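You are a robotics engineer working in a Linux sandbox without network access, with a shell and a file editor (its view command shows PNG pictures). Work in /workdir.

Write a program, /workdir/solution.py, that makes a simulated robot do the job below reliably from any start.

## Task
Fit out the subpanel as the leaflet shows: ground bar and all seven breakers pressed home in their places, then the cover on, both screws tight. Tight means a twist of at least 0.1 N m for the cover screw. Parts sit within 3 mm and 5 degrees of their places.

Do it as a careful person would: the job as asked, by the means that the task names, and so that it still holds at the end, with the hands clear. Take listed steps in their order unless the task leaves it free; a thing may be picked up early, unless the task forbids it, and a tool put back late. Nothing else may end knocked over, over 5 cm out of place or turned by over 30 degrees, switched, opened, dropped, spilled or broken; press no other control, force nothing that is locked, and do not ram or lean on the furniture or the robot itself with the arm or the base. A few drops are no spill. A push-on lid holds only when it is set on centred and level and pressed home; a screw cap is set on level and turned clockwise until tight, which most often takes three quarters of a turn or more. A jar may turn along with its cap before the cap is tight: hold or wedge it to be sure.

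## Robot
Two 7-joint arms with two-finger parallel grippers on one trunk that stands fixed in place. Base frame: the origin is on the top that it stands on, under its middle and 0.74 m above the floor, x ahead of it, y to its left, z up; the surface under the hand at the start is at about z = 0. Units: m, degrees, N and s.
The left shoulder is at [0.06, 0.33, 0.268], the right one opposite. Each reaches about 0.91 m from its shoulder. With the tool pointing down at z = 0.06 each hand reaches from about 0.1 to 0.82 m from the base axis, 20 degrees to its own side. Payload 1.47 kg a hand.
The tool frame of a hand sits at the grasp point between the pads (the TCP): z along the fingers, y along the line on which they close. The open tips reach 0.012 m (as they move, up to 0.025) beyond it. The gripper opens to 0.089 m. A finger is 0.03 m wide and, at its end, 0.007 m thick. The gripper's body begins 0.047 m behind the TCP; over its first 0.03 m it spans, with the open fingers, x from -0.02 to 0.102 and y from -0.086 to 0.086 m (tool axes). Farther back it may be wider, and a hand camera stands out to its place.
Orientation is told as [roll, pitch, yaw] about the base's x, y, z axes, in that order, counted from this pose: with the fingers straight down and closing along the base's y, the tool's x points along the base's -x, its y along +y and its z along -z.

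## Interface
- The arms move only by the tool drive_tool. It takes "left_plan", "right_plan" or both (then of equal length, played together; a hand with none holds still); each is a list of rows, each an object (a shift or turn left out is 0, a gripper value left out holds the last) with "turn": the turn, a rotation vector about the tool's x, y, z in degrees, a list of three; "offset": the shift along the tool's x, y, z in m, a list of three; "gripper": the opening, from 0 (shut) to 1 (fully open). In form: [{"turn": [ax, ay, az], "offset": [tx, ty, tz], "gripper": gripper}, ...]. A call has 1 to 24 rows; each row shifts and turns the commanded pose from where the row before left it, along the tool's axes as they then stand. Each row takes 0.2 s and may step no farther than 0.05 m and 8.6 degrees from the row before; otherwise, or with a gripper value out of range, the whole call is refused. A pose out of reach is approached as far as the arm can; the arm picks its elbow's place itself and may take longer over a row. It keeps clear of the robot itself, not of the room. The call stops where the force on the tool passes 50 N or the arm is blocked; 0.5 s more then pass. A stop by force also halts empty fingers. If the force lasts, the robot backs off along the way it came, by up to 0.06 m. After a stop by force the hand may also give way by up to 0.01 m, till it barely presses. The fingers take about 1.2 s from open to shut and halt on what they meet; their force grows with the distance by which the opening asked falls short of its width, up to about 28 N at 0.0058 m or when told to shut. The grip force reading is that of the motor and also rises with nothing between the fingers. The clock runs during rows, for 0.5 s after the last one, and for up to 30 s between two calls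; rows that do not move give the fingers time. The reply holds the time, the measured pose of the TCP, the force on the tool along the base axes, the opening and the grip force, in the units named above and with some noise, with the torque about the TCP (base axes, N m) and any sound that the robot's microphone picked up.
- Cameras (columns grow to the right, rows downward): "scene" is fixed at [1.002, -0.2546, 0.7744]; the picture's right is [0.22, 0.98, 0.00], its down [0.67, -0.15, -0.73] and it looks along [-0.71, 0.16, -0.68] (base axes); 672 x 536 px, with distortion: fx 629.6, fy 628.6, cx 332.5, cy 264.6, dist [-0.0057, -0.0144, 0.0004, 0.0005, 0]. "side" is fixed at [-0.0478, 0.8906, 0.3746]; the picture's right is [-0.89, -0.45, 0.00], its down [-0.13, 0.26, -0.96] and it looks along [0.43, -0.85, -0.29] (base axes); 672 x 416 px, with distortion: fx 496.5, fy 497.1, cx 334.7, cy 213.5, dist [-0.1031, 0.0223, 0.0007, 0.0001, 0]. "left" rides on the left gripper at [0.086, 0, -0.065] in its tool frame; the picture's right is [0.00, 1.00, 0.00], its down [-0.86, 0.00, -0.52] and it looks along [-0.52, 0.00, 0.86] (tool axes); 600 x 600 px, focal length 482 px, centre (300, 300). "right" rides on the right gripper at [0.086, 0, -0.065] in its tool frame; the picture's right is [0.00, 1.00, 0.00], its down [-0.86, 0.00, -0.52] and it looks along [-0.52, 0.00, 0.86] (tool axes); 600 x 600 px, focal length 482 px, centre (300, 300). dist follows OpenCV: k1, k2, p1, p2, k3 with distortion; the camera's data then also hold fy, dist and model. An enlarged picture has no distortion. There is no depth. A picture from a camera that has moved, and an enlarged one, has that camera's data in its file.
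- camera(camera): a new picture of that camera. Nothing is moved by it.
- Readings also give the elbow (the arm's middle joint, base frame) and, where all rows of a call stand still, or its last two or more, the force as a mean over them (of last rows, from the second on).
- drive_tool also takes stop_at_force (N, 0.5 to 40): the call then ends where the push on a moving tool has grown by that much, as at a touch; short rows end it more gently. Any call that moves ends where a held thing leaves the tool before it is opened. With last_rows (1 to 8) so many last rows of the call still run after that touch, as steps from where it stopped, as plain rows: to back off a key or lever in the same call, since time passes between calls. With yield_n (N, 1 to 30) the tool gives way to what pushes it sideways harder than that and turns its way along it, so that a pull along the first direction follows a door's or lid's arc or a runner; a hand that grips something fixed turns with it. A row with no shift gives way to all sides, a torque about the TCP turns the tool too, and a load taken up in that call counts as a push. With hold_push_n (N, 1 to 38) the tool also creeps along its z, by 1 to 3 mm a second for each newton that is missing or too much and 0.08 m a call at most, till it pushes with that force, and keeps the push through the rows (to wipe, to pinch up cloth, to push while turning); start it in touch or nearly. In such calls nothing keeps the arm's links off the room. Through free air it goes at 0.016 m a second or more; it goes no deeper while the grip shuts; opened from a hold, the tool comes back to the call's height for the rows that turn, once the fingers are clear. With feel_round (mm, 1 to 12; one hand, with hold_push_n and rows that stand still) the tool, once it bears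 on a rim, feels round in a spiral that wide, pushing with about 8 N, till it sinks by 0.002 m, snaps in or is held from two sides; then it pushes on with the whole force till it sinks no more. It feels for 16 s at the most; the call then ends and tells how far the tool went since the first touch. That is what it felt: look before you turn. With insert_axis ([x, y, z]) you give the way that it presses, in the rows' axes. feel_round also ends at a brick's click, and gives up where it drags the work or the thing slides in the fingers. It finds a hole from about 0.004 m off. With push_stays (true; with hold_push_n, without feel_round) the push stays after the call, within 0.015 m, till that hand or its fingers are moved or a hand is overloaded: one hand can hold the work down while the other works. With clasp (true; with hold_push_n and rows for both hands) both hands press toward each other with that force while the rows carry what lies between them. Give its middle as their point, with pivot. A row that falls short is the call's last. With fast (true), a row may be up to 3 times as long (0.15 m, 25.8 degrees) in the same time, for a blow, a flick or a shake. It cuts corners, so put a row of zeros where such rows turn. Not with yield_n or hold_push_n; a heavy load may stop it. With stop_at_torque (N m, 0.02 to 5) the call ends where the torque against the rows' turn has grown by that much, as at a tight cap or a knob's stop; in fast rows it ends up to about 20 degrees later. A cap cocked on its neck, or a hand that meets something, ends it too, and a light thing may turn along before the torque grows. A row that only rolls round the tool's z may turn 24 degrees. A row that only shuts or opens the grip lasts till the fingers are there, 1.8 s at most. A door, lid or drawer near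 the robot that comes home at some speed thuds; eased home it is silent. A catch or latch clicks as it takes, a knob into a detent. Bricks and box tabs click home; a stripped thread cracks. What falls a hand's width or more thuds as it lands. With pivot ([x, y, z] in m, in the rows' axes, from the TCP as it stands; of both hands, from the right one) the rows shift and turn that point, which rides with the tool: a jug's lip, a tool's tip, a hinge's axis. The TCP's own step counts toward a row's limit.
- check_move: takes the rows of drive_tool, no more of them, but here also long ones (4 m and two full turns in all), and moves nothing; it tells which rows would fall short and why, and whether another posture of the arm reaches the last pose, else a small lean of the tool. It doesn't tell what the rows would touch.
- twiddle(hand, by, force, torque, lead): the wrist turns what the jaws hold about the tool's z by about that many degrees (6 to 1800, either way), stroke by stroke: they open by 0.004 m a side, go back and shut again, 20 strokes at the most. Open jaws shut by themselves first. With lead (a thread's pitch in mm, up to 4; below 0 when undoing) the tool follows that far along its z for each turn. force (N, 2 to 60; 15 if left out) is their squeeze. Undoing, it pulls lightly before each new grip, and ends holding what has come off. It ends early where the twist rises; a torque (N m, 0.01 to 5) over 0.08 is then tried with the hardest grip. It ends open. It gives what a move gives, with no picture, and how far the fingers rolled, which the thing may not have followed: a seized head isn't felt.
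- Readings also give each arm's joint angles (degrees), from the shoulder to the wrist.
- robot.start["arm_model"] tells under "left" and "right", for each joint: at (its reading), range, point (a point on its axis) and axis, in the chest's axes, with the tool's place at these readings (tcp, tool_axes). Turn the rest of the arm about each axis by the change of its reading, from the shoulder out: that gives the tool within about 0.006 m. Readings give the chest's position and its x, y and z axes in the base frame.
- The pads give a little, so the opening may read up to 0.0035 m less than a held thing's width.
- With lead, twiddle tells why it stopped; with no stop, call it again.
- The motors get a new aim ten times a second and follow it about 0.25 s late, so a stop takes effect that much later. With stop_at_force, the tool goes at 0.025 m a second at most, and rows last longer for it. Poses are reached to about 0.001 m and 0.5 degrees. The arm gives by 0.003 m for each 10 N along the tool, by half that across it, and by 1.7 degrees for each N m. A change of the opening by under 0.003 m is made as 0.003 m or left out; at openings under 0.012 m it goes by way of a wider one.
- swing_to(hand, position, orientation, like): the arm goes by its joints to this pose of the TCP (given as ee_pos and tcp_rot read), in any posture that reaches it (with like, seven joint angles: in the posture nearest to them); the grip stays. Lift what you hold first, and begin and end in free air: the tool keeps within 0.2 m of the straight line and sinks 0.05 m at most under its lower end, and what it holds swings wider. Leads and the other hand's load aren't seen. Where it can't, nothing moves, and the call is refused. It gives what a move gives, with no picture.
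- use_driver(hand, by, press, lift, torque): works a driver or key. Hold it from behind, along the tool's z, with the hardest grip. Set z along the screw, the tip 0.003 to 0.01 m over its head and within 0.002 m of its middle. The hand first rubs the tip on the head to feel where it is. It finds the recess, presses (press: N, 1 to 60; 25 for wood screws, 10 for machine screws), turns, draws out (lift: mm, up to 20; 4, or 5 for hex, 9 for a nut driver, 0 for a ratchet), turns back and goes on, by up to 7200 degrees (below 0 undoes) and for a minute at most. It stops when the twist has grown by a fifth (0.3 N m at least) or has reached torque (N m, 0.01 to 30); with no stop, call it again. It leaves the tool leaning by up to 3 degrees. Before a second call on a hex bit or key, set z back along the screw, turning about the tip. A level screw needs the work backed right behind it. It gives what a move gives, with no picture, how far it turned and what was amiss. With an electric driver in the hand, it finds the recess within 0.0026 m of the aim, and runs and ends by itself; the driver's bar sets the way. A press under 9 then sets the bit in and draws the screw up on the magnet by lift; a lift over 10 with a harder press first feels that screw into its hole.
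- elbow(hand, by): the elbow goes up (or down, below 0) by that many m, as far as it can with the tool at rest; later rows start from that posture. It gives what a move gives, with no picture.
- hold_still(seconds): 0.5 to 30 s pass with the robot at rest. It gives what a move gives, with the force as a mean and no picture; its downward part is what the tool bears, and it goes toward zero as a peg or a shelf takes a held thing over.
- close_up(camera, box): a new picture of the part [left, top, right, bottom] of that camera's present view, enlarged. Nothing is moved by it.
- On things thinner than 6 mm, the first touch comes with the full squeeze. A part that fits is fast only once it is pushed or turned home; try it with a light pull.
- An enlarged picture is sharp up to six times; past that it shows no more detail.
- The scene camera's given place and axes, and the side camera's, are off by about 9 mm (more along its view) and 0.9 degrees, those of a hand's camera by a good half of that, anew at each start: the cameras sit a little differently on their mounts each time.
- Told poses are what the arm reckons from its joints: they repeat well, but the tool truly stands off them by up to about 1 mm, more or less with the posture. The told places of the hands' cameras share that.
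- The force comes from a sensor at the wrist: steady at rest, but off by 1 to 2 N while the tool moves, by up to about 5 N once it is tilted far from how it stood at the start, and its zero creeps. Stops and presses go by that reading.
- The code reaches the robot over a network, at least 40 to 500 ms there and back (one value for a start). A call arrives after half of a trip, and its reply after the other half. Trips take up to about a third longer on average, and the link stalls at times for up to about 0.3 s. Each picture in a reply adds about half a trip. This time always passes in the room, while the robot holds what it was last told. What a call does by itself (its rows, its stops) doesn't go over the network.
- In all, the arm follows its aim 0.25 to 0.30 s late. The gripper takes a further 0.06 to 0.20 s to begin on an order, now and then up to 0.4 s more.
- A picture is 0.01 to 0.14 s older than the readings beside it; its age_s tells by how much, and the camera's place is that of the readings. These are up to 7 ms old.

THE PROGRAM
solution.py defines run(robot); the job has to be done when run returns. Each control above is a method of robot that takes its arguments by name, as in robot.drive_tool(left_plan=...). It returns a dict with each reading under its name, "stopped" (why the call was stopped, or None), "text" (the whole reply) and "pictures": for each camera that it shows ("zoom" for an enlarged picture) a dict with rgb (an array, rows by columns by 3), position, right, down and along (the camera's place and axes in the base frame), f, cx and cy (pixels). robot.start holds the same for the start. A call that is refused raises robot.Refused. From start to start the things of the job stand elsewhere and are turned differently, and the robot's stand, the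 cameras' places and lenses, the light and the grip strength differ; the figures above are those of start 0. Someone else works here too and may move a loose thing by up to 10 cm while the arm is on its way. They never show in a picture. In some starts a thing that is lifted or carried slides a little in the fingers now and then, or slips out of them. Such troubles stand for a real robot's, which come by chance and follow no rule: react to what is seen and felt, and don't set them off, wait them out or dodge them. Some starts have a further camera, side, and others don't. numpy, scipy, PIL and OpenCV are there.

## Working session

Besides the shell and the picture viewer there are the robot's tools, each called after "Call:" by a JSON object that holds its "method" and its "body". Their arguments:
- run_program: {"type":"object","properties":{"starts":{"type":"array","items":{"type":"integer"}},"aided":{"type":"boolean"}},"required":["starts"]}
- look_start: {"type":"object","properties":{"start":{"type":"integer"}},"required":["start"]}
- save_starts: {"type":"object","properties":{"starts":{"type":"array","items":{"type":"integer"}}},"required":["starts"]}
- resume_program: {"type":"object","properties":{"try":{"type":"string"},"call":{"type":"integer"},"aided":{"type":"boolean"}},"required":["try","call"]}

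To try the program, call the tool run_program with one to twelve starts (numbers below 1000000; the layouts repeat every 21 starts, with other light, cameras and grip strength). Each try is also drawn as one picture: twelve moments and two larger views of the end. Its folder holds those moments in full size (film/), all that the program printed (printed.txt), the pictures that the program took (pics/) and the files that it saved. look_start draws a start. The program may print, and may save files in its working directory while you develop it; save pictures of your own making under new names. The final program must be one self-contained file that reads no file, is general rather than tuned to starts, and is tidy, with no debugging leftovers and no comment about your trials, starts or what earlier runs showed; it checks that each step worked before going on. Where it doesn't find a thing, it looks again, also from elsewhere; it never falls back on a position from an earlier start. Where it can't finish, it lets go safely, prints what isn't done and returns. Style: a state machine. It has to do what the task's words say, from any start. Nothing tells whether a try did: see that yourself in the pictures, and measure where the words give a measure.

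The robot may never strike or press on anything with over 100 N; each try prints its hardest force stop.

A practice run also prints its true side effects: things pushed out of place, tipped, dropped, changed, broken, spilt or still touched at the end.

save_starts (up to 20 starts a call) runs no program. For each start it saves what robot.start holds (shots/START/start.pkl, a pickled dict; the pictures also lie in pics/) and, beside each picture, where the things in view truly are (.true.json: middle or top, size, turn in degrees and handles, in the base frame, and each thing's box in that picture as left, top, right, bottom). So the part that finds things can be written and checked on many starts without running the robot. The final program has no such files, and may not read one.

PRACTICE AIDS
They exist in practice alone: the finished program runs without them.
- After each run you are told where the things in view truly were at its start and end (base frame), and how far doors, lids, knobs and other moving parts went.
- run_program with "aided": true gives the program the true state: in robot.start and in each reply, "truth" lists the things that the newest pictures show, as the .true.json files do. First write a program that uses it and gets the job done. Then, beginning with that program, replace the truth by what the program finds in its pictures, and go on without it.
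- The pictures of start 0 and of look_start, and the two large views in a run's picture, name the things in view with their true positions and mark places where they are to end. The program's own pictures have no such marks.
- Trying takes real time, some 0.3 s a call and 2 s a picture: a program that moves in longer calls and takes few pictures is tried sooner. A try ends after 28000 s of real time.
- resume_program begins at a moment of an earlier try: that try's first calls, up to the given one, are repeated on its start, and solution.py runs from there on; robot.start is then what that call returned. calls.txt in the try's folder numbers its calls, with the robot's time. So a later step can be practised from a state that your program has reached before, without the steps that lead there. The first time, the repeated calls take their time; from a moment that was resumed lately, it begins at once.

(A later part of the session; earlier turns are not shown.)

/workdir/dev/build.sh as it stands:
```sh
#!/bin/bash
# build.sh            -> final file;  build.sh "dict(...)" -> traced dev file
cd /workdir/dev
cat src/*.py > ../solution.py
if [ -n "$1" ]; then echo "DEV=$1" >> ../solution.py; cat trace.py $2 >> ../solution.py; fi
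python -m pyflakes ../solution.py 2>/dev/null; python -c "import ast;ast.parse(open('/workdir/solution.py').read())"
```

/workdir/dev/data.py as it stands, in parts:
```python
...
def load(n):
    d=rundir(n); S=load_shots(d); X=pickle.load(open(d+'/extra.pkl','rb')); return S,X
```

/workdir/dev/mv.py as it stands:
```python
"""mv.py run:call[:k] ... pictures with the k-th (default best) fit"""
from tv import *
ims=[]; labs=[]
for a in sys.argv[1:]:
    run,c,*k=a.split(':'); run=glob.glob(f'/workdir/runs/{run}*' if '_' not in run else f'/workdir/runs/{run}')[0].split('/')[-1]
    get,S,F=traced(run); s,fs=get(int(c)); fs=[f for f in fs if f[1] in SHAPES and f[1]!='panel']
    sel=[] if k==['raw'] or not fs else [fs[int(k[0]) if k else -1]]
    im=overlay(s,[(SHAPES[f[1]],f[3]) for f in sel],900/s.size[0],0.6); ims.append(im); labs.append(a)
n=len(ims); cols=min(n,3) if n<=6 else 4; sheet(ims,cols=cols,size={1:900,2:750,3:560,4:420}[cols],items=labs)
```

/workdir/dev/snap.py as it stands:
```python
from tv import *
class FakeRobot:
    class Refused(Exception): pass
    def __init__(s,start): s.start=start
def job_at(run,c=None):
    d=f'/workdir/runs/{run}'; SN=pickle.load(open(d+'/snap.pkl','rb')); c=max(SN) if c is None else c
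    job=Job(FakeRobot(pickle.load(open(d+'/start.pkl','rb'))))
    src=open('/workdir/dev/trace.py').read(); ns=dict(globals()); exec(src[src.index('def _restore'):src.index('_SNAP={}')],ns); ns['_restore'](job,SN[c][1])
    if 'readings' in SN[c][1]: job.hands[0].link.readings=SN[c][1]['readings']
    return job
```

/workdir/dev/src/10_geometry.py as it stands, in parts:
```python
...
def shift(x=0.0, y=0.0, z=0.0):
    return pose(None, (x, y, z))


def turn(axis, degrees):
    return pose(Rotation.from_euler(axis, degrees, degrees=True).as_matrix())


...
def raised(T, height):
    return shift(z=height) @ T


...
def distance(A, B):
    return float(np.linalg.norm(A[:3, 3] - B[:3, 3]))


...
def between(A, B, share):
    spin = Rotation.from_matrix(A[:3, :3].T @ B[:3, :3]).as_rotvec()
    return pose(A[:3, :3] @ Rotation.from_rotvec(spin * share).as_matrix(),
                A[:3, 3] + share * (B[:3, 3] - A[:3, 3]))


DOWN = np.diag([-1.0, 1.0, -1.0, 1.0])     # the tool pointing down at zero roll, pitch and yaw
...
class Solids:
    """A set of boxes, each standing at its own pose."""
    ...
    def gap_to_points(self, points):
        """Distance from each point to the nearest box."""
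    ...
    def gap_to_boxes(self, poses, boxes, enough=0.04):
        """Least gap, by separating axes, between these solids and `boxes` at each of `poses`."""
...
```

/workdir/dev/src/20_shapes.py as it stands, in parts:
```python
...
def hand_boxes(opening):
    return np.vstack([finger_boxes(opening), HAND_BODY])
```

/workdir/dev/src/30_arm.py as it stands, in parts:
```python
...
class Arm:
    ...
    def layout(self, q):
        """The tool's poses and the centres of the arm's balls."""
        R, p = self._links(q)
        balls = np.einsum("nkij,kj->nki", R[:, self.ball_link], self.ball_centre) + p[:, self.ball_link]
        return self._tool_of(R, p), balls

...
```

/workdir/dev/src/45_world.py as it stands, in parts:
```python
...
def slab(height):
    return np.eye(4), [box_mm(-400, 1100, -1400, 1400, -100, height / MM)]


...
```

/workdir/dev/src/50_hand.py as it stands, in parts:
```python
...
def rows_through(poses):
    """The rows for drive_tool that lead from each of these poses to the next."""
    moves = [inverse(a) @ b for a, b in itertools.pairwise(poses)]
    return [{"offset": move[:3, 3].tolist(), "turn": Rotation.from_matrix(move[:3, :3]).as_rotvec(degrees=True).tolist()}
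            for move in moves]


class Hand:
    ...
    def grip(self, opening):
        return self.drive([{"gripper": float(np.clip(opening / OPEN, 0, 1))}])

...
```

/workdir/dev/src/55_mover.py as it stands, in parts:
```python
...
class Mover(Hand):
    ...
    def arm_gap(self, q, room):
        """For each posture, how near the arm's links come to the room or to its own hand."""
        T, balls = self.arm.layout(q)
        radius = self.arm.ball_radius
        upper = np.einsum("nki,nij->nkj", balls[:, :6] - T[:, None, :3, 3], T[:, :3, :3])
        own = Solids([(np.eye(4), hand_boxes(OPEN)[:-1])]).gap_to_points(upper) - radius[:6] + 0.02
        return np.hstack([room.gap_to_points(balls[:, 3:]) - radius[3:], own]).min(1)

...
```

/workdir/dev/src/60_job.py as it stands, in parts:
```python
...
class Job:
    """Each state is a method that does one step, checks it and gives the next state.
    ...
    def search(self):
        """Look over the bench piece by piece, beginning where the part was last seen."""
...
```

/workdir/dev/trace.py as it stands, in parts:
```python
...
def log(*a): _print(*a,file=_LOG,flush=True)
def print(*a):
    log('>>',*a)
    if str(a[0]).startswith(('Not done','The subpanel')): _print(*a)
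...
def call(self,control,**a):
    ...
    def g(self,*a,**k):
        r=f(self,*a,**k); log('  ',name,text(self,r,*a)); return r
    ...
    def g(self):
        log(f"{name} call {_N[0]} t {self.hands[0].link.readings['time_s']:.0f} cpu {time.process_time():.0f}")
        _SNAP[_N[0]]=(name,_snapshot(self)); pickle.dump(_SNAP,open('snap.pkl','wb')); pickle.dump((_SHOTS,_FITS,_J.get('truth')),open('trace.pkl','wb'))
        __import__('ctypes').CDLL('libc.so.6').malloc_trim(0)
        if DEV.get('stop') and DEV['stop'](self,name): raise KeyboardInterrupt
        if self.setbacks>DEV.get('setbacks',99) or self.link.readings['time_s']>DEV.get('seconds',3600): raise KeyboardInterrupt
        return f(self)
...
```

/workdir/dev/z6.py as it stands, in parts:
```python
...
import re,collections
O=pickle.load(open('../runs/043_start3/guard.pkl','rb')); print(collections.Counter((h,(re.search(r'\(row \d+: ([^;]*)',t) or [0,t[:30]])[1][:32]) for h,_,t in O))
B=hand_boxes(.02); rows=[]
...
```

```bash
cd /workdir; cat > dev/a7.py <<'E'
import glob,re,collections,sys
tab=collections.defaultdict(lambda:[0,0,[]])
for f in sorted(glob.glob('/workdir/runs/04[1-9]*/log.txt')+glob.glob('/workdir/runs/05*/log.txt')):
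    held={}
    if 'start100' in f: continue
    for l in open(f):
        m=re.match(r'   close_on (\w+) (\w+) ([\d.]+)/([\d.]+) at \[(.*?)\] lean (\d+) G \[(.*?)\] r\[(.*?)\]',l)
        if m:
            kind=m[2]; G=[float(x) for x in m[7].split()]; r=[float(x) for x in m[8].split()]
            if kind=='driver': key=(kind,m[4],round(G[2]),round(abs(r[1])))
            elif kind in('screw','bar','cover'): key=(kind,m[4])
            else: key=('breaker',m[4])
            held[m[1]]=key; tab[key][0]+=1
        m=re.search(r'\((\w+) hand\): the held thing left',l) if l.startswith('   [') else re.search(r'has left the (\w+) hand',l)
        if m and m[1] in held: k=held.pop(m[1]); tab[k][1]+=1; tab[k][2].append(f.split('start')[1].split('/')[0])
for k in sorted(tab): print(k,tab[k][0],tab[k][1],' '.join(tab[k][2]))
E
python dev/a7.py; awk '/Done: far screw in its hole/{f=1} f' runs/044_start114/log.txt | grep -vE "^   (line|fit|feel|drive_screw)|^wind_back|^stroke" | cut -c1-230 | head -70
```

```text
('bar', '12.0') 41 3 65 88 93
('bar', '16.0') 28 1 63
('breaker', '24.6') 67 1 93
('breaker', '40.0') 164 2 68 91
('breaker', '45.0') 7 0 
('breaker', '52.6') 6 0 
('breaker', '59.8') 3 0 
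('breaker', '74.0') 181 16 63 65 65 68 73 76 79 79 82 82 91 93 93 93 112 114
('cover', '13.5') 64 2 76 93
('driver', '32.0', 129, 66) 2 0 
('driver', '32.0', 135, 79) 1 0 
('driver', '32.0', 140, 86) 26 1 114
('driver', '32.0', 172, 79) 2 0 
('driver', '32.0', 176, 86) 4 0 
('driver', '32.0', 177, 86) 3 0 
('driver', '32.0', 186, 0) 17 0 
('driver', '32.0', 189, 58) 9 3 88 88 109
('driver', '32.0', 205, 46) 2 1 114
('driver', '6.0', 56, 86) 2 0 
('driver', '6.0', 59, 54) 1 0 
('driver', '6.0', 63, 66) 6 1 65
('driver', '6.0', 74, 86) 5 0 
('screw', '10.5') 82 0 
('screw', '15.9') 1 0 
('screw', '18.0') 1 0 
('screw', '22.8') 1 0 
('screw', '24.0') 3 0 
('screw', '24.9') 2 0 
('screw', '25.3') 1 0 
('screw', '5.2') 43 1 63
>> Done: far screw in its hole.
choose call 686 t 1198 cpu 136
search call 686 t 1198 cpu 137
   polish driver pics[688, 690, 693] ok [0.87, 0.71, 3.0] at [205.5 280.5   9.8] tilt 85
examine call 693 t 1212 cpu 145
   polish driver pics[696, 698, 701] ok [0.89, 0.71, 3.0] at [205.8 281.   10.4] tilt 86
pick call 702 t 1235 cpu 152
   REFUSED 705 swing_to {'hand': 'left', 'position': [0.202, 0.354, 0.096], 'orientation': [0.0, -0.001, -86.91], 'like': [58.94, -38.967, -46.122, 166.109, 143.38, -49.446, -41.134]} swing_to was refused: it found no way there; n
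   [706] check_move left {} ["left hand would fall short: row 16 (row 16: the arm would meet the robot's body; short by 0.004 m and 2.0 degrees; no clear posture reaches the last pose from here; it does with the tool turned by [-1
   REFUSED 708 swing_to {'hand': 'left', 'position': [0.202, 0.354, 0.096], 'orientation': [0.0, -0.001, -86.91], 'like': [58.94, -38.967, -46.122, 166.109, 143.38, -49.446, -41.134]} swing_to was refused: it found no way there; n
   [709] check_move left {} ["left hand would fall short: row 16 (row 16: the arm would meet the robot's body; short by 0.004 m and 1.0 degrees; no clear posture reaches the last pose from here; it does with the tool turned by [-1
   REFUSED 710 swing_to {'hand': 'left', 'position': [0.202, 0.354, 0.096], 'orientation': [0.0, -0.001, -86.91], 'like': [58.94, -38.967, -46.122, 166.109, 143.38, -49.446, -41.134]} swing_to was refused: it found no way there; n
   [711] check_move left {} ["left hand would fall short: row 16 (row 16: the arm would meet the robot's body; short by 0.003 m and 1.0 degrees; no clear posture reaches the last pose from here; it does with the tool turned by [-1
   REFUSED 712 swing_to {'hand': 'left', 'position': [0.202, 0.354, 0.096], 'orientation': [0.0, -0.001, -86.91], 'like': [58.94, -38.967, -46.122, 166.109, 143.38, -49.446, -41.134]} swing_to was refused: it found no way there; n
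   [713] check_move left {} ["left hand would fall short: row 16 (row 16: the arm would meet the robot's body; short by 0.004 m and 1.0 degrees; no clear posture reaches the last pose from here; it does with the tool turned by [-1
   REFUSED 714 swing_to {'hand': 'left', 'position': [0.202, 0.354, 0.096], 'orientation': [0.0, -0.001, -86.91], 'like': [58.94, -38.967, -46.122, 166.109, 143.38, -49.446, -41.134]} swing_to was refused: it found no way there; n
   [715] check_move left {} ["left hand would fall short: row 16 (row 16: the arm would meet the robot's body; short by 0.004 m and 1.0 degrees; no clear posture reaches the last pose from here; it does with the tool turned by [-1
>> Setback: the left arm finds no free way.
recover call 715 t 1262 cpu 159
choose call 715 t 1262 cpu 159
examine call 715 t 1262 cpu 161
   polish driver pics[719, 721, 724] ok [0.9, 0.72, 3.0] at [205.9 280.9  10.9] tilt 86
pick call 725 t 1283 cpu 167
   REFUSED 728 swing_to {'hand': 'left', 'position': [0.202, 0.354, 0.096], 'orientation': [-0.0, 0.001, 93.247], 'like': [-78.44, -38.917, 46.154, 166.089, -143.37, -49.413, 28.009]} swing_to was refused: it found no way there; n
   [729] check_move left {} ["left hand would fall short: row 15 (row 15: the arm would meet the robot's body; short by 0.006 m and 1.0 degrees; no clear posture reaches the last pose from here; it does with the tool turned by [-1
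   REFUSED 730 swing_to {'hand': 'left', 'position': [0.202, 0.354, 0.096], 'orientation': [-0.0, 0.001, 93.247], 'like': [-78.44, -38.917, 46.154, 166.089, -143.37, -49.413, 28.009]} swing_to was refused: it found no way there; n
   [731] check_move left {} ["left hand would fall short: row 16 (row 16: the arm would meet the robot's body; short by 0.006 m and 1.0 degrees; no clear posture reaches the last pose from here; it does with the tool turned by [-1
   REFUSED 732 swing_to {'hand': 'left', 'position': [0.202, 0.354, 0.096], 'orientation': [-0.0, 0.001, 93.247], 'like': [-78.44, -38.917, 46.154, 166.089, -143.37, -49.413, 28.009]} swing_to was refused: it found no way there; n
   [733] check_move left {} ["left hand would fall short: row 16 (row 16: the arm would meet the robot's body; short by 0.006 m and 1.0 degrees; no clear posture reaches the last pose from here; it does with the tool turned by [-1
   REFUSED 734 swing_to {'hand': 'left', 'position': [0.202, 0.354, 0.096], 'orientation': [-0.0, 0.001, 93.247], 'like': [-78.44, -38.917, 46.154, 166.089, -143.37, -49.413, 28.009]} swing_to was refused: it found no way there; n
   [735] check_move left {} ["left hand would fall short: row 16 (row 16: the arm would meet the robot's body; short by 0.008 m and 1.0 degrees; no clear posture reaches the last pose from here; it does with the tool turned by [-1
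   REFUSED 736 swing_to {'hand': 'left', 'position': [0.202, 0.354, 0.096], 'orientation': [-0.0, 0.001, 93.247], 'like': [-78.44, -38.917, 46.154, 166.089, -143.37, -49.413, 28.009]} swing_to was refused: it found no way there; n
   [737] check_move left {} ["left hand would fall short: row 16 (row 16: the arm would meet the robot's body; short by 0.007 m and 1.0 degrees; no clear posture reaches the last pose from here; it does with the tool turned by [-1
>> Setback: the left arm finds no free way.
recover call 737 t 1309 cpu 175
choose call 737 t 1309 cpu 175
examine call 737 t 1309 cpu 177
   polish driver pics[741, 743, 746] ok [0.9, 0.72, 3.0] at [206.  281.   10.5] tilt 86
pick call 747 t 1330 cpu 184
   REFUSED 750 swing_to {'hand': 'left', 'position': [0.179, 0.381, 0.093], 'orientation': [-20.553, 38.409, 79.035], 'like': [-118.993, -47.822, 53.533, 171.16, 47.915, 96.241, 156.122]} swing_to was refused: it found no way ther
   [751] check_move left {} ['every row is in reach'] F None z 0 o None
   swing off left [-119.  -48.   54.  171.   48.   96.  156.] [ 39.  15. -43.   3. -18. -19.  19.]
   close_on left driver 30.8/32.0 at [195.9 380.9  34.9] lean 42 G [-16.6   4.7 204.6] r[180.  46. 164.] F[-0.5  0.9  0.1]
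   [761] drive_tool left {} ["left hand out of reach, approached as far as the arm can: row 3 (row 3: the arm would meet the robot's body; short by 0.021 m and 0.0 degrees)"] F [-0.3, 0.6, -0.7] z 0.094 o 0.0308
   [762] drive_tool left {} ["left hand out of reach, approached as far as the arm can: row 1 (row 1: the arm would meet the robot's body; short by 0.021 m and 0.0 degrees)"] F [-0.5, 0.6, -1.0] z 0.0935 o 0.0308
>> Setback: the left hand was stopped: it is out of reach.
recover call 762 t 1380 cpu 191
regrip call 762 t 1380 cpu 191
   locate_load left by left d[-0.3 -1.3  0.1] a2.3 trust 0.0
   REFUSED 764 swing_to {'hand': 'left', 'position': [0.427, 0.178, 0.352], 'orientation': [-87.346, -75.934, -34.792], 'like': [-9.314, 16.289, -1.682, 107.843, 62.009, 124.271, 60.696]} swing_to was refused: it found no way ther
   [765] check_move left {} ['every row is in reach'] F None z 0 o None
   swing off left [ -9.  16.  -2. 108.  62. 124.  61.] [-33.   4.  38.   1.  -6.  -8.   5.]
   locate_load left by left d[-0.5  0.2  0.3] a0.5 trust 0.0
   close_on right driver 32.8/32.0 at [389.8 128.5 321.9] lean 50 G [  8.6  -0.  139.5] r[ 180.   -86.4 -180. ] F[-0.5  1.1 -1. ]
regrip call 778 t 1424 cpu 193
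   locate_load UNSEEN
set_down call 782 t 1428 cpu 193
   [787] swing_to right {} ['stopped (right hand): the held thing left the tool; the commanded pose is now the measured one'] F [-0.5, 0.6, -0.9] z 0.1052 o 0.0239
>> Setback: the right arm was stopped on its way: stopped (right hand): the held thing left the tool; the commanded pose is now the measured one.
recover call 787 t 1436 cpu 194
choose call 787 t 1436 cpu 194
search call 787 t 1436 cpu 196
   polish driver pics[793, 795, 797] ok [0.74, 0.75, 2.62] at [398.2  25.1  10.9] tilt 87
examine call 797 t 1456 cpu 201
   polish driver pics[799, 801, 803] ok [0.92, 0.72, 3.0] at [397.8  24.3  10.7] tilt 86
pick call 804 t 1469 cpu 207
   close_on left driver 33.6/32.0 at [431.3  92.2  25.4] lean 0 G [ -8.6   0.  176.5] r[180.  -86.4   0. ] F[-0.8  1.4  0.2]
regrip call 812 t 1495 cpu 215
   locate_load left by left d[ 0.6  0.1 -1.7] a1.2 trust 0.0
   REFUSED 814 swing_to {'hand': 'left', 'position': [0.359, 0.113, 0.27], 'orientation': [68.804, 27.407, 140.79], 'like': [-7.877, -1.272, 8.309, 131.149, 57.242, 98.302, -76.28]} swing_to was refused: it found no way there; not
```

```bash
cd /workdir; grep -m3 "check_move left" runs/044_start114/log.txt | cut -c1-600; grep -m1 "REFUSED 705" runs/044_start114/log.txt | cut -c200-600; awk '/Done: far screw tight/{f=1} f' runs/044_start114/log.txt | grep -vE "^   (line|fit|feel|drive_screw)|^wind_back|^stroke" | cut -c1-250 | head -32; echo; for n in 108 109 112 113 114 116 120 121; do echo $n $(grep -c REFUSED runs/044_start$n/log.txt) $(grep -c "swing off" runs/044_start$n/log.txt); done
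```

```text
   [58] check_move left {} ['every row is in reach'] F None z 0 o None
   [225] check_move left {} ['every row is in reach'] F None z 0 o None
   [542] check_move left {} ['every row is in reach'] F None z 0 o None
fused: it found no way there; nothing moved [47.2, -55.6, -28.9, 161.7, 122.6, -32.5, -98.3] [13.1, -37.6, -2.9, 162.9, 87.7, 58.7, -4.2]
>> Done: far screw tight.
choose call 1068 t 1984 cpu 223
regrip call 1068 t 1984 cpu 224
   locate_load left by left d[-0.3 -0.4 -1.2] a0.6 trust 0.0
   locate_load left by left d[-0.4  0.1  0.4] a0.1 trust 0.0
   close_on right driver 31.2/32.0 at [296.9  19.4 362.4] lean 55 G [  8.6  -0.  139.5] r[ 180.   -86.4 -180. ] F[ 0.4 -0.1 -1.5]
regrip call 1079 t 2002 cpu 224
   locate_load right by left d[-0.7  0.1 -0.1] a0.6 trust 0.0
   close_on left driver 28.8/32.0 at [331.4  97.2 247.8] lean 99 G [-16.6   4.7 204.6] r[180.  46. 164.] F[ 0.7  0.2 -0.1]
regrip call 1091 t 2020 cpu 225
   locate_load left by left d[-0.2 -0.2  1.5] a0.2 trust 0.0
carry call 1092 t 2020 cpu 226
   REFUSED 1092 swing_to {'hand': 'left', 'position': [0.195, 0.382, 0.121], 'orientation': [-20.623, 38.652, 78.732], 'like': [-116.017, -51.682, 49.672, 168.05, 46.751, 102.85, 160.046]} swing_to was refused: it found no way there; nothing moved [0
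   [1093] check_move left {} ['every row is in reach'] F None z 0 o None
   [1099] drive_tool left {'stop_at_force': 20.0} ["left hand out of reach, approached as far as the arm can: row 4 (row 4: the arm would meet the robot's body; short by 0.004 m and 2.0 degrees)"] F [-0.3, 0.6, -1.2] z 0.1313 o 0.0276
   swing off left [-116.  -52.   50.  168.   47.  103.  160.] [ 52.  16. -49.   2. -16. -21.  16.]
   REFUSED 1099 swing_to {'hand': 'left', 'position': [0.195, 0.382, 0.121], 'orientation': [-20.623, 38.652, 78.732], 'like': [-116.017, -51.682, 49.672, 168.05, 46.751, 102.85, 160.046]} swing_to was refused: it found no way there; nothing moved [-
   [1100] check_move left {} ['every row is in reach'] F None z 0 o None
   [1101] drive_tool left {'stop_at_force': 20.0} ['stopped in row 11 (left hand): the held thing left the tool; the commanded pose is now the measured one'] F [-0.1, 0.6, -0.9] z 0.1314 o 0.0248
>> Setback: the left arm was stopped on its way: stopped in row 11 (left hand): the held thing left the tool; the commanded pose is now the measured one.
recover call 1101 t 2053 cpu 226
choose call 1101 t 2053 cpu 226
search call 1101 t 2053 cpu 227
   polish driver pics[1105, 1108, 1110] ok [0.78, 0.8, 2.01] at [248.7 304.5  13.9] tilt 85
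examine call 1110 t 2069 cpu 233
   polish driver pics[1112, 1114, 1116] ok [0.93, 0.69, 1.62] at [246.8 302.5   9. ] tilt 85
pick call 1117 t 2083 cpu 239
>> Setback: there is no way to pick up the screwdriver.
recover call 1117 t 2083 cpu 239
choose call 1117 t 2083 cpu 239
examine call 1117 t 2083 cpu 240
   polish driver pics[1119, 1121, 1123] ok [0.89, 0.7, 1.62] at [246.7 303.   10.9] tilt 87

108 4 6
109 0 0
112 0 0
113 32 2
114 19 4
116 1 1
120 3 0
121 2 2
```

```bash
cd /workdir; awk '/Done: near screw in its hole/{f=1} /Done: far screw in its hole/{f=0} f' runs/044_start108/log.txt | grep -vE "^   (line|fit|feel|drive_screw|polish)|^wind_back|^stroke|^recover|^choose|^examine" | sed 's/swing_to was refused://; s/.orientation.: \[[^]]*\], //' | cut -c1-210 | awk '!s[substr($0,14,80)]++' | head -70
```

```text
>> Done: near screw in its hole.
   swing off left [106. -70. -30. 105.  11.  35.  12.] [-69.  36.   0.  -6.  78.  46. -34.]
pick call 623 t 1273 cpu 129
   swing off left [128. -69.  30. 131.   5.  47. -64.] [-80. 116. 144.  -7. -79.  48.  53.]
>> Setback: the left arm finds no free way.
   REFUSED 627 swing_to {'hand': 'left', 'position': [-0.066, 0.253, 0.239], 'like': [82.988, -71.285, 51.378, 145.733, 20.559, 111.141, 100.597]}  it found no way there; nothing moved [65.1, -12.9, 113.3, 134.
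   [628] check_move left {} ['every row is in reach'] F None z 0 o None
pick call 646 t 1361 cpu 162
>> Setback: the right arm finds no free way.
pick call 666 t 1415 cpu 176
>> Setback: the right hand has missed the screw and closed to 0 mm.
pick call 699 t 1493 cpu 190
   swing off left [140. -68.  18. 133.  -4.  80. -60.] [-80. 128. 153.  -7. -49.  43.  58.]
   swing off right [ 63. -52. -14. 116.  -3.  31.  73.] [  69.   12.   -4.  -42.  112. -103. -144.]
   REFUSED 717 swing_to {'hand': 'right', 'position': [-0.084, 0.135, 0.132], 'like': [146.795, 49.452, -42.192, 78.477, 0.621, 97.424, 135.773]}  it found no way there; nothing moved [-40.7, -29.3, -1.3, 122.7
   [718] check_move right {} ['every row is in reach'] F None z 0 o None
   REFUSED 722 swing_to {'hand': 'right', 'position': [-0.046, 0.114, 0.09], 'like': [149.02, 46.46, -42.948, 92.577, -0.222, 86.643, 136.405]}  it found no way there; nothing moved [-40.7, -29.3, -1.4, 122.7, 
   [724] drive_tool right {'stop_at_force': 20.0} ["stopped in row 9 (right hand): the arm was blocked (arm near the robot's body); the commanded pose is now the measured one"] F [1.5, -0.5, -1.8] z 0.1134 o 0.
>> Setback: the right arm was stopped on its way: stopped in row 9 (right hand): the arm was blocked (arm near the robot's body); the commanded pose is now the measured one.
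   REFUSED 724 swing_to {'hand': 'right', 'position': [-0.35, 0.055, 0.201], 'like': [149.392, 17.844, -10.639, 99.813, -6.711, 60.93, 96.61]}  it found no way there; nothing moved [-40.7, -29.3, -1.4, 122.7, -
pick call 745 t 1675 cpu 243
   swing off left [  3. -58.  15. 113.  21.  97.  14.] [  85.   35.  -27.  -27.  136. -191. -132.]
   swing off left [ 107.  -52.    6.  110.   96.  -38. -102.] [ -84.    3.  -12.    0. -184.  -10.  219.]
pick call 769 t 1767 cpu 276
pick call 791 t 1836 cpu 298
   [798] drive_tool left {} ['stopped in row 1 (left hand): the force on the tool passed its limit at 50 N (the readings are from after the stop); the commanded pose is now the measured one'] F [0.1, 0.2, 4.9] 
>> Setback: the left hand has missed the screw and closed to 0 mm.
pick call 811 t 1921 cpu 345
   close_on left screw 4.3/5.2 at [ 0.7 91.  25.2] lean 0 G [-23.4   0.    2.3] r[180.   81.3 180. ] F[-0.1 -0.1  0.1]
regrip call 821 t 1949 cpu 348
   locate_load left by left d[ 0. -0. -0.] a0.0 trust 0.0
set_down call 822 t 1949 cpu 348
   [827] drive_tool left {'stop_at_force': 2.0} ["stopped in row 6 (left hand): the force on the tool changed by as much as was asked; the commanded pose now lies on the row's line, as far along as the tool got
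pick call 840 t 1990 cpu 356
   close_on right screw 10.9/10.5 at [216.1 239.4  28.7] lean 10 G [-21.6   0.   32. ] r[ 0.  88.7  0. ] F[ 0.5 -0.4 -0.4]
regrip call 848 t 2014 cpu 358
   locate_load right by right d[0.6 0.5 0.5] a0.0 trust 0.0
   locate_load right by right d[-0.  -0.2  0. ] a0.0 trust 0.0
   locate_load right by left d[ 0. -0.  0.] a0.0 trust 0.0
   close_on left screw 5.0/5.2 at [355.4 187.5 178.2] lean 59 G [  0.    0.  -14.7] r[0. 0. 0.] F[-0.5 -0.4  0.1]
regrip call 860 t 2037 cpu 359
   locate_load left by left d[-0. -0. -0.] a0.0 trust 0.0
   locate_load left by left d[ 0.  0. -0.] a0.0 trust 0.0
   locate_load left by right d[ 0.  0. -0.] a0.0 trust 0.0
   close_on right screw 10.6/10.5 at [419.7 125.2 209. ] lean 93 G [ 0.  0. 40.] r[180.   0.   0.] F[-0.3  1.2  3.3]
regrip call 874 t 2060 cpu 360
   locate_load right by right d[-0.4  0.3 -0.4] a0.0 trust 0.0
carry call 875 t 2060 cpu 360
seat_screw call 881 t 2073 cpu 361
   locate_load right by right d[0. 0. 0.] a0.0 trust 0.0
   [885] drive_tool right {'stop_at_force': 2.5} ["stopped in row 9 (right hand): the force on the tool changed by as much as was asked; the commanded pose now lies on the row's line, as far along as the tool g
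   sound load in tool [-0.2  0.  39.2] r[180.   0.   0.]
check_screw call 893 t 2092 cpu 361
   height_of_screw 0.005
tick_off call 903 t 2111 cpu 363
```

```bash
cd /workdir/dev; grep "check_move left" ../runs/044_start114/log.txt | sed -n 4p | cut -c1-500; grep -h -E "REFUSED" ../runs/044_start113/log.txt | cut -c1-215 | awk '!s[substr($0,14,110)]++' | head; cat > a8.py <<'E'
from snap import *
job=job_at('044_start114',702); h=job.hands[0]; h.load=None
for q in ([58.94,-38.967,-46.122,166.109,143.38,-49.446,-41.134],[-78.44,-38.917,46.154,166.089,-143.37,-49.413,28.009],[-116.017,-51.682,49.672,168.05,46.751,102.85,160.046],[51,-39,-41,154,152,-60,77]):
    q=np.radians(q)[None]; T,balls=h.arm.layout(q); print((T[0,:3,3]*1000).round())
    B=balls[0]; R=h.arm.ball_radius
    print((B*1000).round().tolist())
    own=Solids(job.world.robot)
    print(' balls to robot',((own.gap_to_points(B)-R)*1000).round())
    print(' hand to robot',(own.gap_to_boxes(T,hand_boxes(.046))*1000).round())
    print(' wrist to upper',((np.linalg.norm(B[8:,None]-B[:3],axis=2)-R[8:,None]-R[:3])*1000).round().tolist())
    print(' own hand',(h.arm_gap(q,Solids([slab(-.1)]))*1000).round())
E
python a8.py
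```

```text
   [706] check_move left {} ["left hand would fall short: row 16 (row 16: the arm would meet the robot's body; short by 0.004 m and 2.0 degrees; no clear posture reaches the last pose from here; it does with the tool turned by [-1.0, 15.0, 0.0] degrees about the base axes)"] F None z 0 o None
   REFUSED 626 swing_to {'hand': 'left', 'position': [0.09, -0.09, 0.245], 'orientation': [-0.0, 6.05, 90.0], 'like': [85.635, -14.267, 0.041, 130.528, 0.555, 57.707, -4.616]} swing_to was refused: it found no way t
   REFUSED 628 swing_to {'hand': 'left', 'position': [0.09, -0.09, 0.245], 'orientation': [-0.0, 6.05, 90.0], 'like': [85.635, -14.267, 0.041, 130.528, 0.555, 57.707, -4.616]} swing_to was refused: it found no way t
   REFUSED 630 swing_to {'hand': 'left', 'position': [0.09, -0.09, 0.245], 'orientation': [-0.0, 6.05, 90.0], 'like': [85.635, -14.267, 0.041, 130.528, 0.555, 57.707, -4.616]} swing_to was refused: it found no way t
   REFUSED 632 swing_to {'hand': 'left', 'position': [0.09, -0.09, 0.245], 'orientation': [-0.0, 6.05, 90.0], 'like': [85.635, -14.267, 0.041, 130.528, 0.555, 57.707, -4.616]} swing_to was refused: it found no way t
   REFUSED 634 swing_to {'hand': 'left', 'position': [0.09, -0.09, 0.245], 'orientation': [-0.0, 6.05, 90.0], 'like': [85.635, -14.267, 0.041, 130.528, 0.555, 57.707, -4.616]} swing_to was refused: it found no way t
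   REFUSED 635 swing_to {'hand': 'left', 'position': [0.09, -0.133, 0.336], 'orientation': [-0.0, 6.05, 90.0], 'like': [86.047, -8.008, 0.022, 109.448, 0.442, 72.525, -4.063]} swing_to was refused: it found no way t
   REFUSED 637 swing_to {'hand': 'left', 'position': [0.09, -0.133, 0.336], 'orientation': [-0.0, 6.05, 90.0], 'like': [86.047, -8.008, 0.022, 109.448, 0.442, 72.525, -4.063]} swing_to was refused: it found no way t
   REFUSED 639 swing_to {'hand': 'left', 'position': [0.09, -0.133, 0.336], 'orientation': [-0.0, 6.05, 90.0], 'like': [86.047, -8.008, 0.022, 109.448, 0.442, 72.525, -4.063]} swing_to was refused: it found no way t
   REFUSED 641 swing_to {'hand': 'left', 'position': [0.09, -0.133, 0.336], 'orientation': [-0.0, 6.05, 90.0], 'like': [86.047, -8.008, 0.022, 109.448, 0.442, 72.525, -4.063]} swing_to was refused: it found no way t
   REFUSED 643 swing_to {'hand': 'left', 'position': [0.09, -0.133, 0.336], 'orientation': [-0.0, 6.05, 90.0], 'like': [86.047, -8.008, 0.022, 109.448, 0.442, 72.525, -4.063]} swing_to was refused: it found no way t
[202. 354.  96.]
[[60.0, 330.0, 268.0], [27.0, 385.0, 348.0], [-7.0, 441.0, 428.0], [12.0, 483.0, 519.0], [91.0, 468.0, 544.0], [133.0, 425.0, 492.0], [175.0, 382.0, 441.0], [215.0, 341.0, 392.0], [255.0, 300.0, 343.0], [202.0, 354.0, 343.0], [202.0, 354.0, 295.0]]
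 balls to robot [-75. -57.  42. 116. 162. 104.  65.  61.  81.  40.  46.]
 hand to robot [[40. 40. 40. 40. 40. 40. 40. 34. 40. 22. 40. 38. 40. 40. 40. 40.]]
 wrist to upper [[66.0, 99.0, 163.0], [29.0, 45.0, 108.0], [19.0, 58.0, 135.0]]
 own hand [37.]
[202. 354.  96.]
[[60.0, 330.0, 268.0], [47.0, 267.0, 348.0], [34.0, 204.0, 428.0], [66.0, 170.0, 519.0], [136.0, 211.0, 544.0], [161.0, 265.0, 493.0], [186.0, 319.0, 441.0], [210.0, 371.0, 392.0], [234.0, 423.0, 343.0], [202.0, 354.0, 343.0], [202.0, 354.0, 295.0]]
 balls to robot [-75. -54.  45. 101. 160. 105.  68.  58.  76.  40.  46.]
 hand to robot [[40. 40. 40. 40. 40. 40. 34. 40. 22. 40. 40. 38. 40. 40. 40. 40.]]
 wrist to upper [[66.0, 99.0, 163.0], [29.0, 45.0, 108.0], [19.0, 58.0, 135.0]]
 own hand [37.]
[195. 382. 121.]
[[60.0, 330.0, 268.0], [95.0, 258.0, 332.0], [130.0, 185.0, 395.0], [187.0, 160.0, 476.0], [224.0, 230.0, 508.0], [205.0, 295.0, 468.0], [187.0, 361.0, 429.0], [170.0, 424.0, 391.0], [152.0, 487.0, 353.0], [138.0, 541.0, 301.0], [150.0, 510.0, 266.0]]
 balls to robot [-75. -44.  49. 115. 156. 102.  60.  42.  61. 118.  98.]
 hand to robot [[40. 40. 40. 40. 39. 40. 30. 40. 18. 40. 33. 33. 40. 39. 40. 40.]]
 wrist to upper [[56.0, 92.0, 160.0], [94.0, 155.0, 235.0], [74.0, 139.0, 223.0]]
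 own hand [35.]
[229. 365. 165.]
[[60.0, 330.0, 268.0], [19.0, 380.0, 348.0], [-21.0, 430.0, 427.0], [-10.0, 471.0, 521.0], [63.0, 469.0, 563.0], [122.0, 433.0, 525.0], [180.0, 397.0, 486.0], [236.0, 362.0, 449.0], [292.0, 328.0, 412.0], [227.0, 368.0, 411.0], [227.0, 367.0, 363.0]]
 balls to robot [-75. -61.  40. 115. 181. 135. 108. 109. 131.  85.  74.]
 hand to robot [[40. 40. 40. 40. 40. 40. 40. 40. 40. 40. 40. 40. 40. 39. 40. 40.]]
 wrist to upper [[128.0, 140.0, 185.0], [90.0, 85.0, 124.0], [69.0, 82.0, 138.0]]
 own hand [33.]
```

```bash
cd /workdir/dev; cat > exp.py <<'E'

def run(robot):
    job=Job(robot); rng=np.random.default_rng(int(os.getcwd().split('start')[-1])); out=[]
    L,R=job.hands
    for h,centre,tag in ((R,np.array((.06,.33)),'base'),(L,np.array((.06,.33)),'own'),(L,np.array((0,0)),'pole')):
        other=R if h is L else L
        if tag=='base': continue
        h.grip(.04)
        for k in range(170):
            ang=rng.uniform(-100,100) if tag=='own' else rng.uniform(0,110)
            u=np.array((np.cos(np.radians(ang)),np.sin(np.radians(ang)),0)); z=rng.choice([.025,.04,.07,.1,.13])
            lean=rng.uniform(20,45) if tag=='own' else rng.uniform(0,15); way=ang+(rng.uniform(-100,100))
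            Rm=turn('z',way)@turn('y',lean)@turn('z',rng.uniform(0,360))@DOWN
            far=shift(*(np.r_[centre,z]+u*.22))@Rm; near=shift(*(np.r_[centre,z]+u*.04))@Rm
            try: t=h.link.call('check_move',left_plan=rows_through([h.tool,raised(far,.1),far,near]))['text']
            except Setback as e: t=str(e)
            out.append((tag,far,near,h.opening,t))
    pickle.dump(out,open('probe.pkl','wb'))
E
./build.sh "dict()" exp.py
```

```text
(no output)
```

Call:
{"method": "run_program", "body": {"starts": [0,21], "aided": true}}

```text
start 0: the program ran to its end; ended at 40 s after 342 calls; force stops 0; side effects: none; picture: runs/045_start0/film.png
truly, at the start (base frame, m): steel cover middle [0.38, -0.362, 0.011], turned -92.0 degrees; red double breaker middle [0.446, 0.112, 0.027], turned -174.0 degrees; yellow breaker middle [0.346, 0.17, 0.013], turned -94.0 degrees; yellow breaker middle [0.121, 0.165, 0.013], turned 101.0 degrees; blue breaker middle [0.097, -0.103, 0.013], turned 48.0 degrees; green breaker middle [0.222, 0.183, 0.013], turned -159.0 degrees; yellow breaker middle [0.221, 0.288, 0.035], turned -74.0 degrees; blue breaker middle [0.213, 0.381, 0.013], turned -139.0 degrees; ground bar middle [0.342, 0.304, 0.006], turned 69.0 degrees; cover screw middle [0.475, 0.036, 0.004], turned -5.0 degrees; cover screw middle [0.261, 0.107, 0.004], turned 39.0 degrees; subpanel leaflet middle [0.6, -0.035, 0.133], turned -91.0 degrees; subpanel screwdriver middle [0.215, -0.126, 0.015], turned -76.0 degrees; screw block middle [0.208, 0.068, 0.007], turned -90.0 degrees
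truly, at the end (base frame, m): steel cover middle [0.38, -0.362, 0.011], turned -92.0 degrees; red double breaker middle [0.446, 0.112, 0.027], turned -174.0 degrees; yellow breaker middle [0.346, 0.17, 0.013], turned -94.0 degrees; yellow breaker middle [0.121, 0.165, 0.013], turned 101.0 degrees; blue breaker middle [0.097, -0.103, 0.013], turned 48.0 degrees; green breaker middle [0.222, 0.183, 0.013], turned -159.0 degrees; yellow breaker middle [0.221, 0.288, 0.035], turned -74.0 degrees; blue breaker middle [0.213, 0.381, 0.013], turned -139.0 degrees; ground bar middle [0.342, 0.304, 0.006], turned 69.0 degrees; cover screw middle [0.475, 0.036, 0.004], turned -5.0 degrees; cover screw middle [0.261, 0.107, 0.004], turned 39.0 degrees; subpanel leaflet middle [0.6, -0.035, 0.133], turned -91.0 degrees; subpanel screwdriver middle [0.215, -0.126, 0.015], turned -76.0 degrees; screw block middle [0.208, 0.068, 0.007], turned -90.0 degrees

start 21: the program ran to its end; ended at 64 s after 342 calls; force stops 0; side effects: none; picture: runs/045_start21/film.png
truly, at the start (base frame, m): steel cover middle [0.38, -0.362, 0.011], turned -92.0 degrees; red double breaker middle [0.446, 0.112, 0.027], turned -174.0 degrees; yellow breaker middle [0.346, 0.17, 0.013], turned -94.0 degrees; yellow breaker middle [0.121, 0.165, 0.013], turned 101.0 degrees; blue breaker middle [0.097, -0.103, 0.013], turned 48.0 degrees; green breaker middle [0.222, 0.183, 0.013], turned -159.0 degrees; yellow breaker middle [0.221, 0.288, 0.035], turned -74.0 degrees; blue breaker middle [0.213, 0.381, 0.013], turned -139.0 degrees; ground bar middle [0.342, 0.304, 0.006], turned 69.0 degrees; cover screw middle [0.475, 0.036, 0.004], turned -5.0 degrees; cover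 screw middle [0.261, 0.107, 0.004], turned 39.0 degrees; subpanel leaflet middle [0.6, -0.035, 0.133], turned -91.0 degrees; subpanel screwdriver middle [0.215, -0.126, 0.015], turned -76.0 degrees; screw block middle [0.208, 0.068, 0.007], turned -90.0 degrees
truly, at the end (base frame, m): steel cover middle [0.38, -0.362, 0.011], turned -92.0 degrees; red double breaker middle [0.446, 0.112, 0.027], turned -174.0 degrees; yellow breaker middle [0.346, 0.17, 0.013], turned -94.0 degrees; yellow breaker middle [0.121, 0.165, 0.013], turned 101.0 degrees; blue breaker middle [0.097, -0.103, 0.013], turned 48.0 degrees; green breaker middle [0.222, 0.183, 0.013], turned -159.0 degrees; yellow breaker middle [0.221, 0.288, 0.035], turned -74.0 degrees; blue breaker middle [0.213, 0.381, 0.013], turned -139.0 degrees; ground bar middle [0.342, 0.304, 0.006], turned 69.0 degrees; cover screw middle [0.475, 0.036, 0.004], turned -5.0 degrees; cover screw middle [0.261, 0.107, 0.004], turned 39.0 degrees; subpanel leaflet middle [0.6, -0.035, 0.133], turned -91.0 degrees; subpanel screwdriver middle [0.215, -0.126, 0.015], turned -76.0 degrees; screw block middle [0.208, 0.068, 0.007], turned -90.0 degrees
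```

```bash
cd /workdir/dev; cat > a9.py <<'E'
from snap import *
import re,collections
job=job_at('044_start114',702); h=job.hands[0]; h.load=None
D=pickle.load(open('../runs/045_start0/probe.pkl','rb'))+pickle.load(open('../runs/045_start21/probe.pkl','rb'))
print(collections.Counter(re.sub(r'-?[\d.]+','#',t.split('\n')[0])[:230] for *_,t in D).most_common(6))
rows=[]
for tag,far,near,o,t in D:
    m=re.search(r"row 3 \(row 3: the arm would meet the robot's body; short by ([\d.]+) m and ([\d.]+)",t)
    if not m or 'row 2' in t or 'row 1' in t: continue
    rows.append((tag,far,near,o,float(m[1]),float(m[2])))
print(len(rows)); pickle.dump(rows,open('guard.pkl','wb'))
for tag in ('own','pole'):
  print(tag)
  out=[]
  for tg,far,near,o,s,a in rows:
    if tg!=tag or a>1.5: continue
    T=between(near,far,s/distance(near,far)); g=Solids(job.world.robot).gap_to_boxes(T[None],hand_boxes(o))[0]*1000
    out.append((g.argmin(),g.min(),T[2,3]*1000))
  out=np.array(out)
  for k in np.unique(out[:,0]): print('  box',int(k),np.sort(out[out[:,0]==k,1]).round().astype(int).tolist())
E
python a9.py
```

```text
[("left hand would fall short: row # (row #: the arm would meet the robot's body; short by # m and # degrees; no clear posture reaches the last pose from here)", 328), ("left hand would fall short: row #, #, # (row #: the arm would meet the robot's body; short by # m and # degrees; no clear posture reaches the last pose from here)", 168), ('left hand would fall short: row #, #, # (row #: joint #, # at its end (# is at the shoulder); short by # m and # degrees; no clear posture reaches the last pose from here)', 111), ('left hand would fall short: row #, # (row #: joint #, # at its end (# is at the shoulder); short by # m and # degrees; no clear posture reaches the last pose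 from here)', 29), ("left hand would fall short: row #, # (row #: the arm would meet the robot's body; short by # m and # degrees; no clear posture reaches the last pose from here)", 11), ("left hand would fall short: row #, #, # (row #: the arm would meet the robot's body; short by # m and # degrees; no clear posture reaches the last pose from here; it does with the tool turned by [#, #, #] degrees about the base ax", 6)]
332
own
  box 0 [-4, -2, 3, 4, 5, 5, 6, 6, 6, 7, 7, 10, 10, 10, 10, 11, 14, 14, 14, 14, 15, 15, 16, 17, 22, 23, 23, 28, 29, 30, 31, 32]
  box 1 [0, 1, 3, 5, 6, 6, 9, 13, 15, 15, 15, 15, 17, 17, 17, 17, 20]
  box 2 [3, 4, 5, 5, 6, 7, 8, 8, 8, 11, 12, 13, 14, 14, 14, 32]
  box 3 [-6, 9, 10, 11, 14, 15, 16, 16, 17, 27]
  box 4 [16]
  box 7 [13]
  box 8 [1, 2, 3, 5, 6, 7, 7, 8, 8, 8, 9, 10, 10, 10, 11, 11, 11, 11, 11, 12, 13, 13, 14, 15, 16, 16, 16, 18, 18, 19, 20, 21, 21, 22, 23, 23, 24, 24, 27, 30, 30]
  box 9 [0, 4, 5, 6, 6, 8, 9, 11, 12, 14, 16, 22]
  box 10 [7]
  box 11 [7, 9]
  box 12 [1, 2, 2, 3, 9, 12, 14, 20, 21]
  box 13 [-9, -5, -4, -4, -3, -2, -2, -1, -1, 0, 0, 0, 0, 0, 0, 1, 2, 2, 2, 3, 4, 4, 4, 4, 5, 6, 6, 6, 6, 6, 6, 7, 7, 7, 7, 8, 9, 9, 9, 9, 9, 9, 10, 10, 10, 10, 10, 10, 11, 11, 11, 12, 13, 14, 14, 16, 16, 17, 18, 18, 19, 20, 21, 22, 30, 35]
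  box 15 [14]
pole
  box 0 [-23, -19, -18, -18, -16, -6]
  box 1 [-22, -22, -21, -20, -20, -20, -19, -18, -2]
  box 2 [-35, -33, -29, -27, -23, -23, -21, -20, -19, -16, -14]
  box 3 [-43, -33, -30, -29, -25, -24, -19]
  box 4 [-35]
  box 5 [-31, -24, -14]
  box 6 [-32, -31, -30, -24]
  box 7 [-34, -29, -29, -25, -23]
  box 8 [-51, -48, -48, -47, -45, -42, -42, -42, -42, -40, -37, -34, -32, -29, -25, -21, -21, -18, -13, -13, -12, -9]
  box 9 [-53, -49, -48, -47, -46, -45, -42, -41, -38, -27, -26, -22, -20, -13, -13]
  box 10 [-45, -40, -39, -39, -38, -37, -37, -36, -35, -35, -33, -27, -25]
  box 11 [-16, -15, -12]
  box 12 [-28, -21, -19, -15, -14]
  box 13 [-34, -28, -28, -27, -26, -25, -23, -22, -21, -20, -19, -19, -19, -16, -14, -12, -11]
  box 15 [-18, -14]
```

```bash
cd /workdir/dev; grep -n "def driver_shape" -A24 src/20_shapes.py; grep -n "def search(kind" -B3 -A28 src/42_search.py; grep -n "class Shape" -A62 src/20_shapes.py | sed -n 1,75p
```

```text
172-    return found
173-
174-
175:def search(kind, shots, area, others, count=1):
176-    """The things of this kind that the pictures show in the area, the clearest first."""
177-    shape, outline = SHAPES[kind], OUTLINES.get(kind)
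178-    if outline is None:
179-        poses = find_breakers(kind, shots, area, others)
180-    else:
181-        poses = []
182-        for _, x, y, yaw in match_outline(outline, shots, area, Solids(others), count + 2 * bool(outline.lies)):
183-            lies = [shape.resting(up, x, y, yaw + more) for up, more in outline.lies]
184-            T, share = best_fit(shape, lies, shots, others) if lies else (shape.resting("+z", x, y, yaw), 1.0)
185-            if share > outline.least:
186-                poses.append(T)
187-    things = [Thing(kind, T) for T in poses[:count]]
188-    for thing in things:
189-        thing.settle(shots, others)
190-    return things
191-
192-
193-def clutter_near(place, shot, known):
194-    """Boxes round whatever the picture shows near this place that is neither bench nor a known thing."""
195-    view = TopView(place[:2] + [[-0.11], [0.11]], 1 * MM, 2 * MM)
196-    laid, seen = view.lay(shot, np.dstack([shot.inky, shot.level[..., 0] - shot.bright, shot.bright]), Solids(known))
197-    seen = cv2.erode(np.uint8(seen), np.ones((5, 5)))
198-    if not seen.any():
199-        return []
200-    inky, redness, bright = np.moveaxis(laid - np.median(laid[seen > 0], axis=0), -1, 0)
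201-    foreign = seen * np.uint8((inky > 0.6) | ((redness > 0.35) & (bright > -0.8)))
202-    _, labels, stats, _ = cv2.connectedComponentsWithStats(foreign)
203-    foreign *= stats[labels, 4] > 18
40:class Shape:
41-    """The boxes that a thing fills, and the edges by which it is located."""
42-
43-    twin = None         # a turn that leaves the outline as it is, but not the way round
44-    ups = ("+z",)       # the axes that may be upward when it rests
45-    steepest = 180      # the greatest tilt at which it may come to lie
46-
47-    def __init__(self, boxes, marks=(np.zeros((0, 9)),)):
48-        self.boxes = np.array(boxes)
49-        self.marks = np.vstack(marks)
50-        self.bounds = np.array([self.boxes[:, 0].min(0), self.boxes[:, 1].max(0)])
51-        self.middle = self.bounds.mean(0)
52-        self.radius = np.linalg.norm(self.bounds[1] - self.middle)
53-
54-    def marks_from(self, eye):
55-        """The marks to use when the shape is seen from `eye`, given in its own frame."""
56-        return self.marks
57-
58-    def evidence(self, shot, T, others):
59-        """How much the picture's colours speak for this pose rather than for one with the same outline."""
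60-        return 0.0
61-
62-    def lookalikes(self, T):
63-        """The poses that may be taken for this one from afar."""
64-        return [T]
65-
66-    def plain(self, T):
67-        """The usual one of the poses that are the same as this one."""
68-        return T
69-
70-    def joined(self, other, T):
71-        """This shape with another one fitted to it at pose T."""
72-        corners = apply(T, corners_of(other.boxes))
73-        marks = other.marks_from(np.array((0.0, 0.1, 1.0)))
74-        marks = np.hstack([apply(T, marks[:, :3]), marks[:, 3:6] @ T[:3, :3].T, marks[:, 6:] @ T[:3, :3].T])
75-        return Shape(np.vstack([self.boxes, np.stack([corners.min(1), corners.max(1)], 1)]), [self.marks, marks])
76-
77-    def resting(self, up, x=0.0, y=0.0, yaw=0.0):
78-        """The pose with the named axis ("+z", "-y", ...) upward and the middle above (x, y)."""
79-        tipped = UPWARD[up] @ shift(*-self.middle)
80-        return shift(x, y, -apply(tipped, corners_of(self.bounds))[:, 2].min()) @ turn("z", yaw) @ tipped
81-
82-    def settled(self, T):
83-        """The resting pose nearest to this one."""
84-        def nearest(up):
85-            spin = T[:3, :3] @ self.resting(up)[:3, :3].T
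86-            return self.resting(up, *apply(T, self.middle)[:2], heading((spin[0, 0] + spin[1, 1], spin[1, 0] - spin[0, 1])))
87-        return min(map(nearest, self.ups), key=lambda rest: angle_between(rest, T))
88-
89-
90-class RoundShape(Shape):
91-    """A thing that is round about its z axis, with its tip at the origin. Its marks are its outline as seen."""
92-
93-    lying = (0.0, 90.0)     # the height of its middle (mm) and its tilt when it lies on the bench
94-
95-    def resting(self, up, x=0.0, y=0.0, yaw=0.0):
96-        """Lying with its thick end towards `yaw`."""
97-        return shift(x, y, self.lying[0] * MM) @ turn("z", yaw) @ turn("y", self.lying[1]) @ shift(*-self.middle)
98-
99-    def plain(self, T):
100-        return shift(*T[:3, 3]) @ turn("z", heading(T[:3, 2])) @ turn("y", tilt_of(T))
101-
102-
```

```bash
cd /workdir/dev; grep -n "class Driver" -A36 src/20_shapes.py; python mv.py 044_start109:649 044_start109:657 044_start109:659 044_start114:1112 2>&1 | tail -2
```

```text
103:class DriverShape(RoundShape):
104-    """A shaft, and a handle that is dark between two orange ends."""
105-
106-    lying = (12.2, 86.4)
107-    PROFILE = np.array([(0, 0.8), (4, 2.7), (15, 3), (103.4, 3), (103.5, 7), (105.5, 10.5), (109.5, 12.7), (113.5, 13.1),
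108-                        (122.5, 12.2), (128.3, 12.4), (145, 15.5), (160, 16.1), (190, 16.3), (195, 16.4), (200.5, 14.2),
109-                        (204.5, 9.5), (206.3, 3)])      # z and radius (mm)
110-    BORDERS = ((15, 1), (128.3, -1), (190, 1))      # where it gets brighter or darker
111-
112-    def __init__(self):
113-        super().__init__([box_mm(-half, half, -half, half, low, high)
114-                          for half, low, high in ((2, 3, 105), (8.5, 105, 143), (10.8, 143, 201))])
115-
116-    def marks_from(self, eye):
117-        eye, marks = eye / MM, []
118-        spin = turn("z", heading(eye))[:3, :3]
119-        for a, b in itertools.pairwise(self.PROFILE):
120-            length = np.linalg.norm(b - a)
121-            (rise, widening), count = (b - a) / length, int(length / (6 if length > 50 else 2.5)) + 1
122-            z, radius = (a + np.outer(np.arange(count) + 0.5, b - a) / count).T
123-            cosine = (radius + widening / rise * (eye[2] - z)) / np.hypot(*eye[:2])
124-            z, radius, cosine = np.array([z, radius, cosine])[:, np.abs(cosine) < 1]
125-            for side in (-1, 1):
126-                outward = np.c_[cosine, side * np.sqrt(1 - cosine ** 2), 0 * z] @ spin.T
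127-                points = radius[:, None] * outward + np.outer(z, (0, 0, 1))
128-                along = np.cross(rise * outward - (0, 0, widening), eye - points)
129-                marks.append(np.c_[points * MM, along / np.linalg.norm(along, axis=1, keepdims=True), 0 * points])
130-        for z, brighter in self.BORDERS:
131-            radius = np.interp(z, *self.PROFILE.T)
132-            ring = circle_marks(0, 0, z, radius, 36)
133-            ring[:, 8] = brighter
134-            marks.append(ring[ring[:, :2] @ spin[:2, 0] > 0.35 * radius * MM])
135-        return np.vstack(marks)
136-
137-
138-class ScrewShape(RoundShape):
139-    """A shank and a head. It lies on the edge of its head and on its tip."""
```

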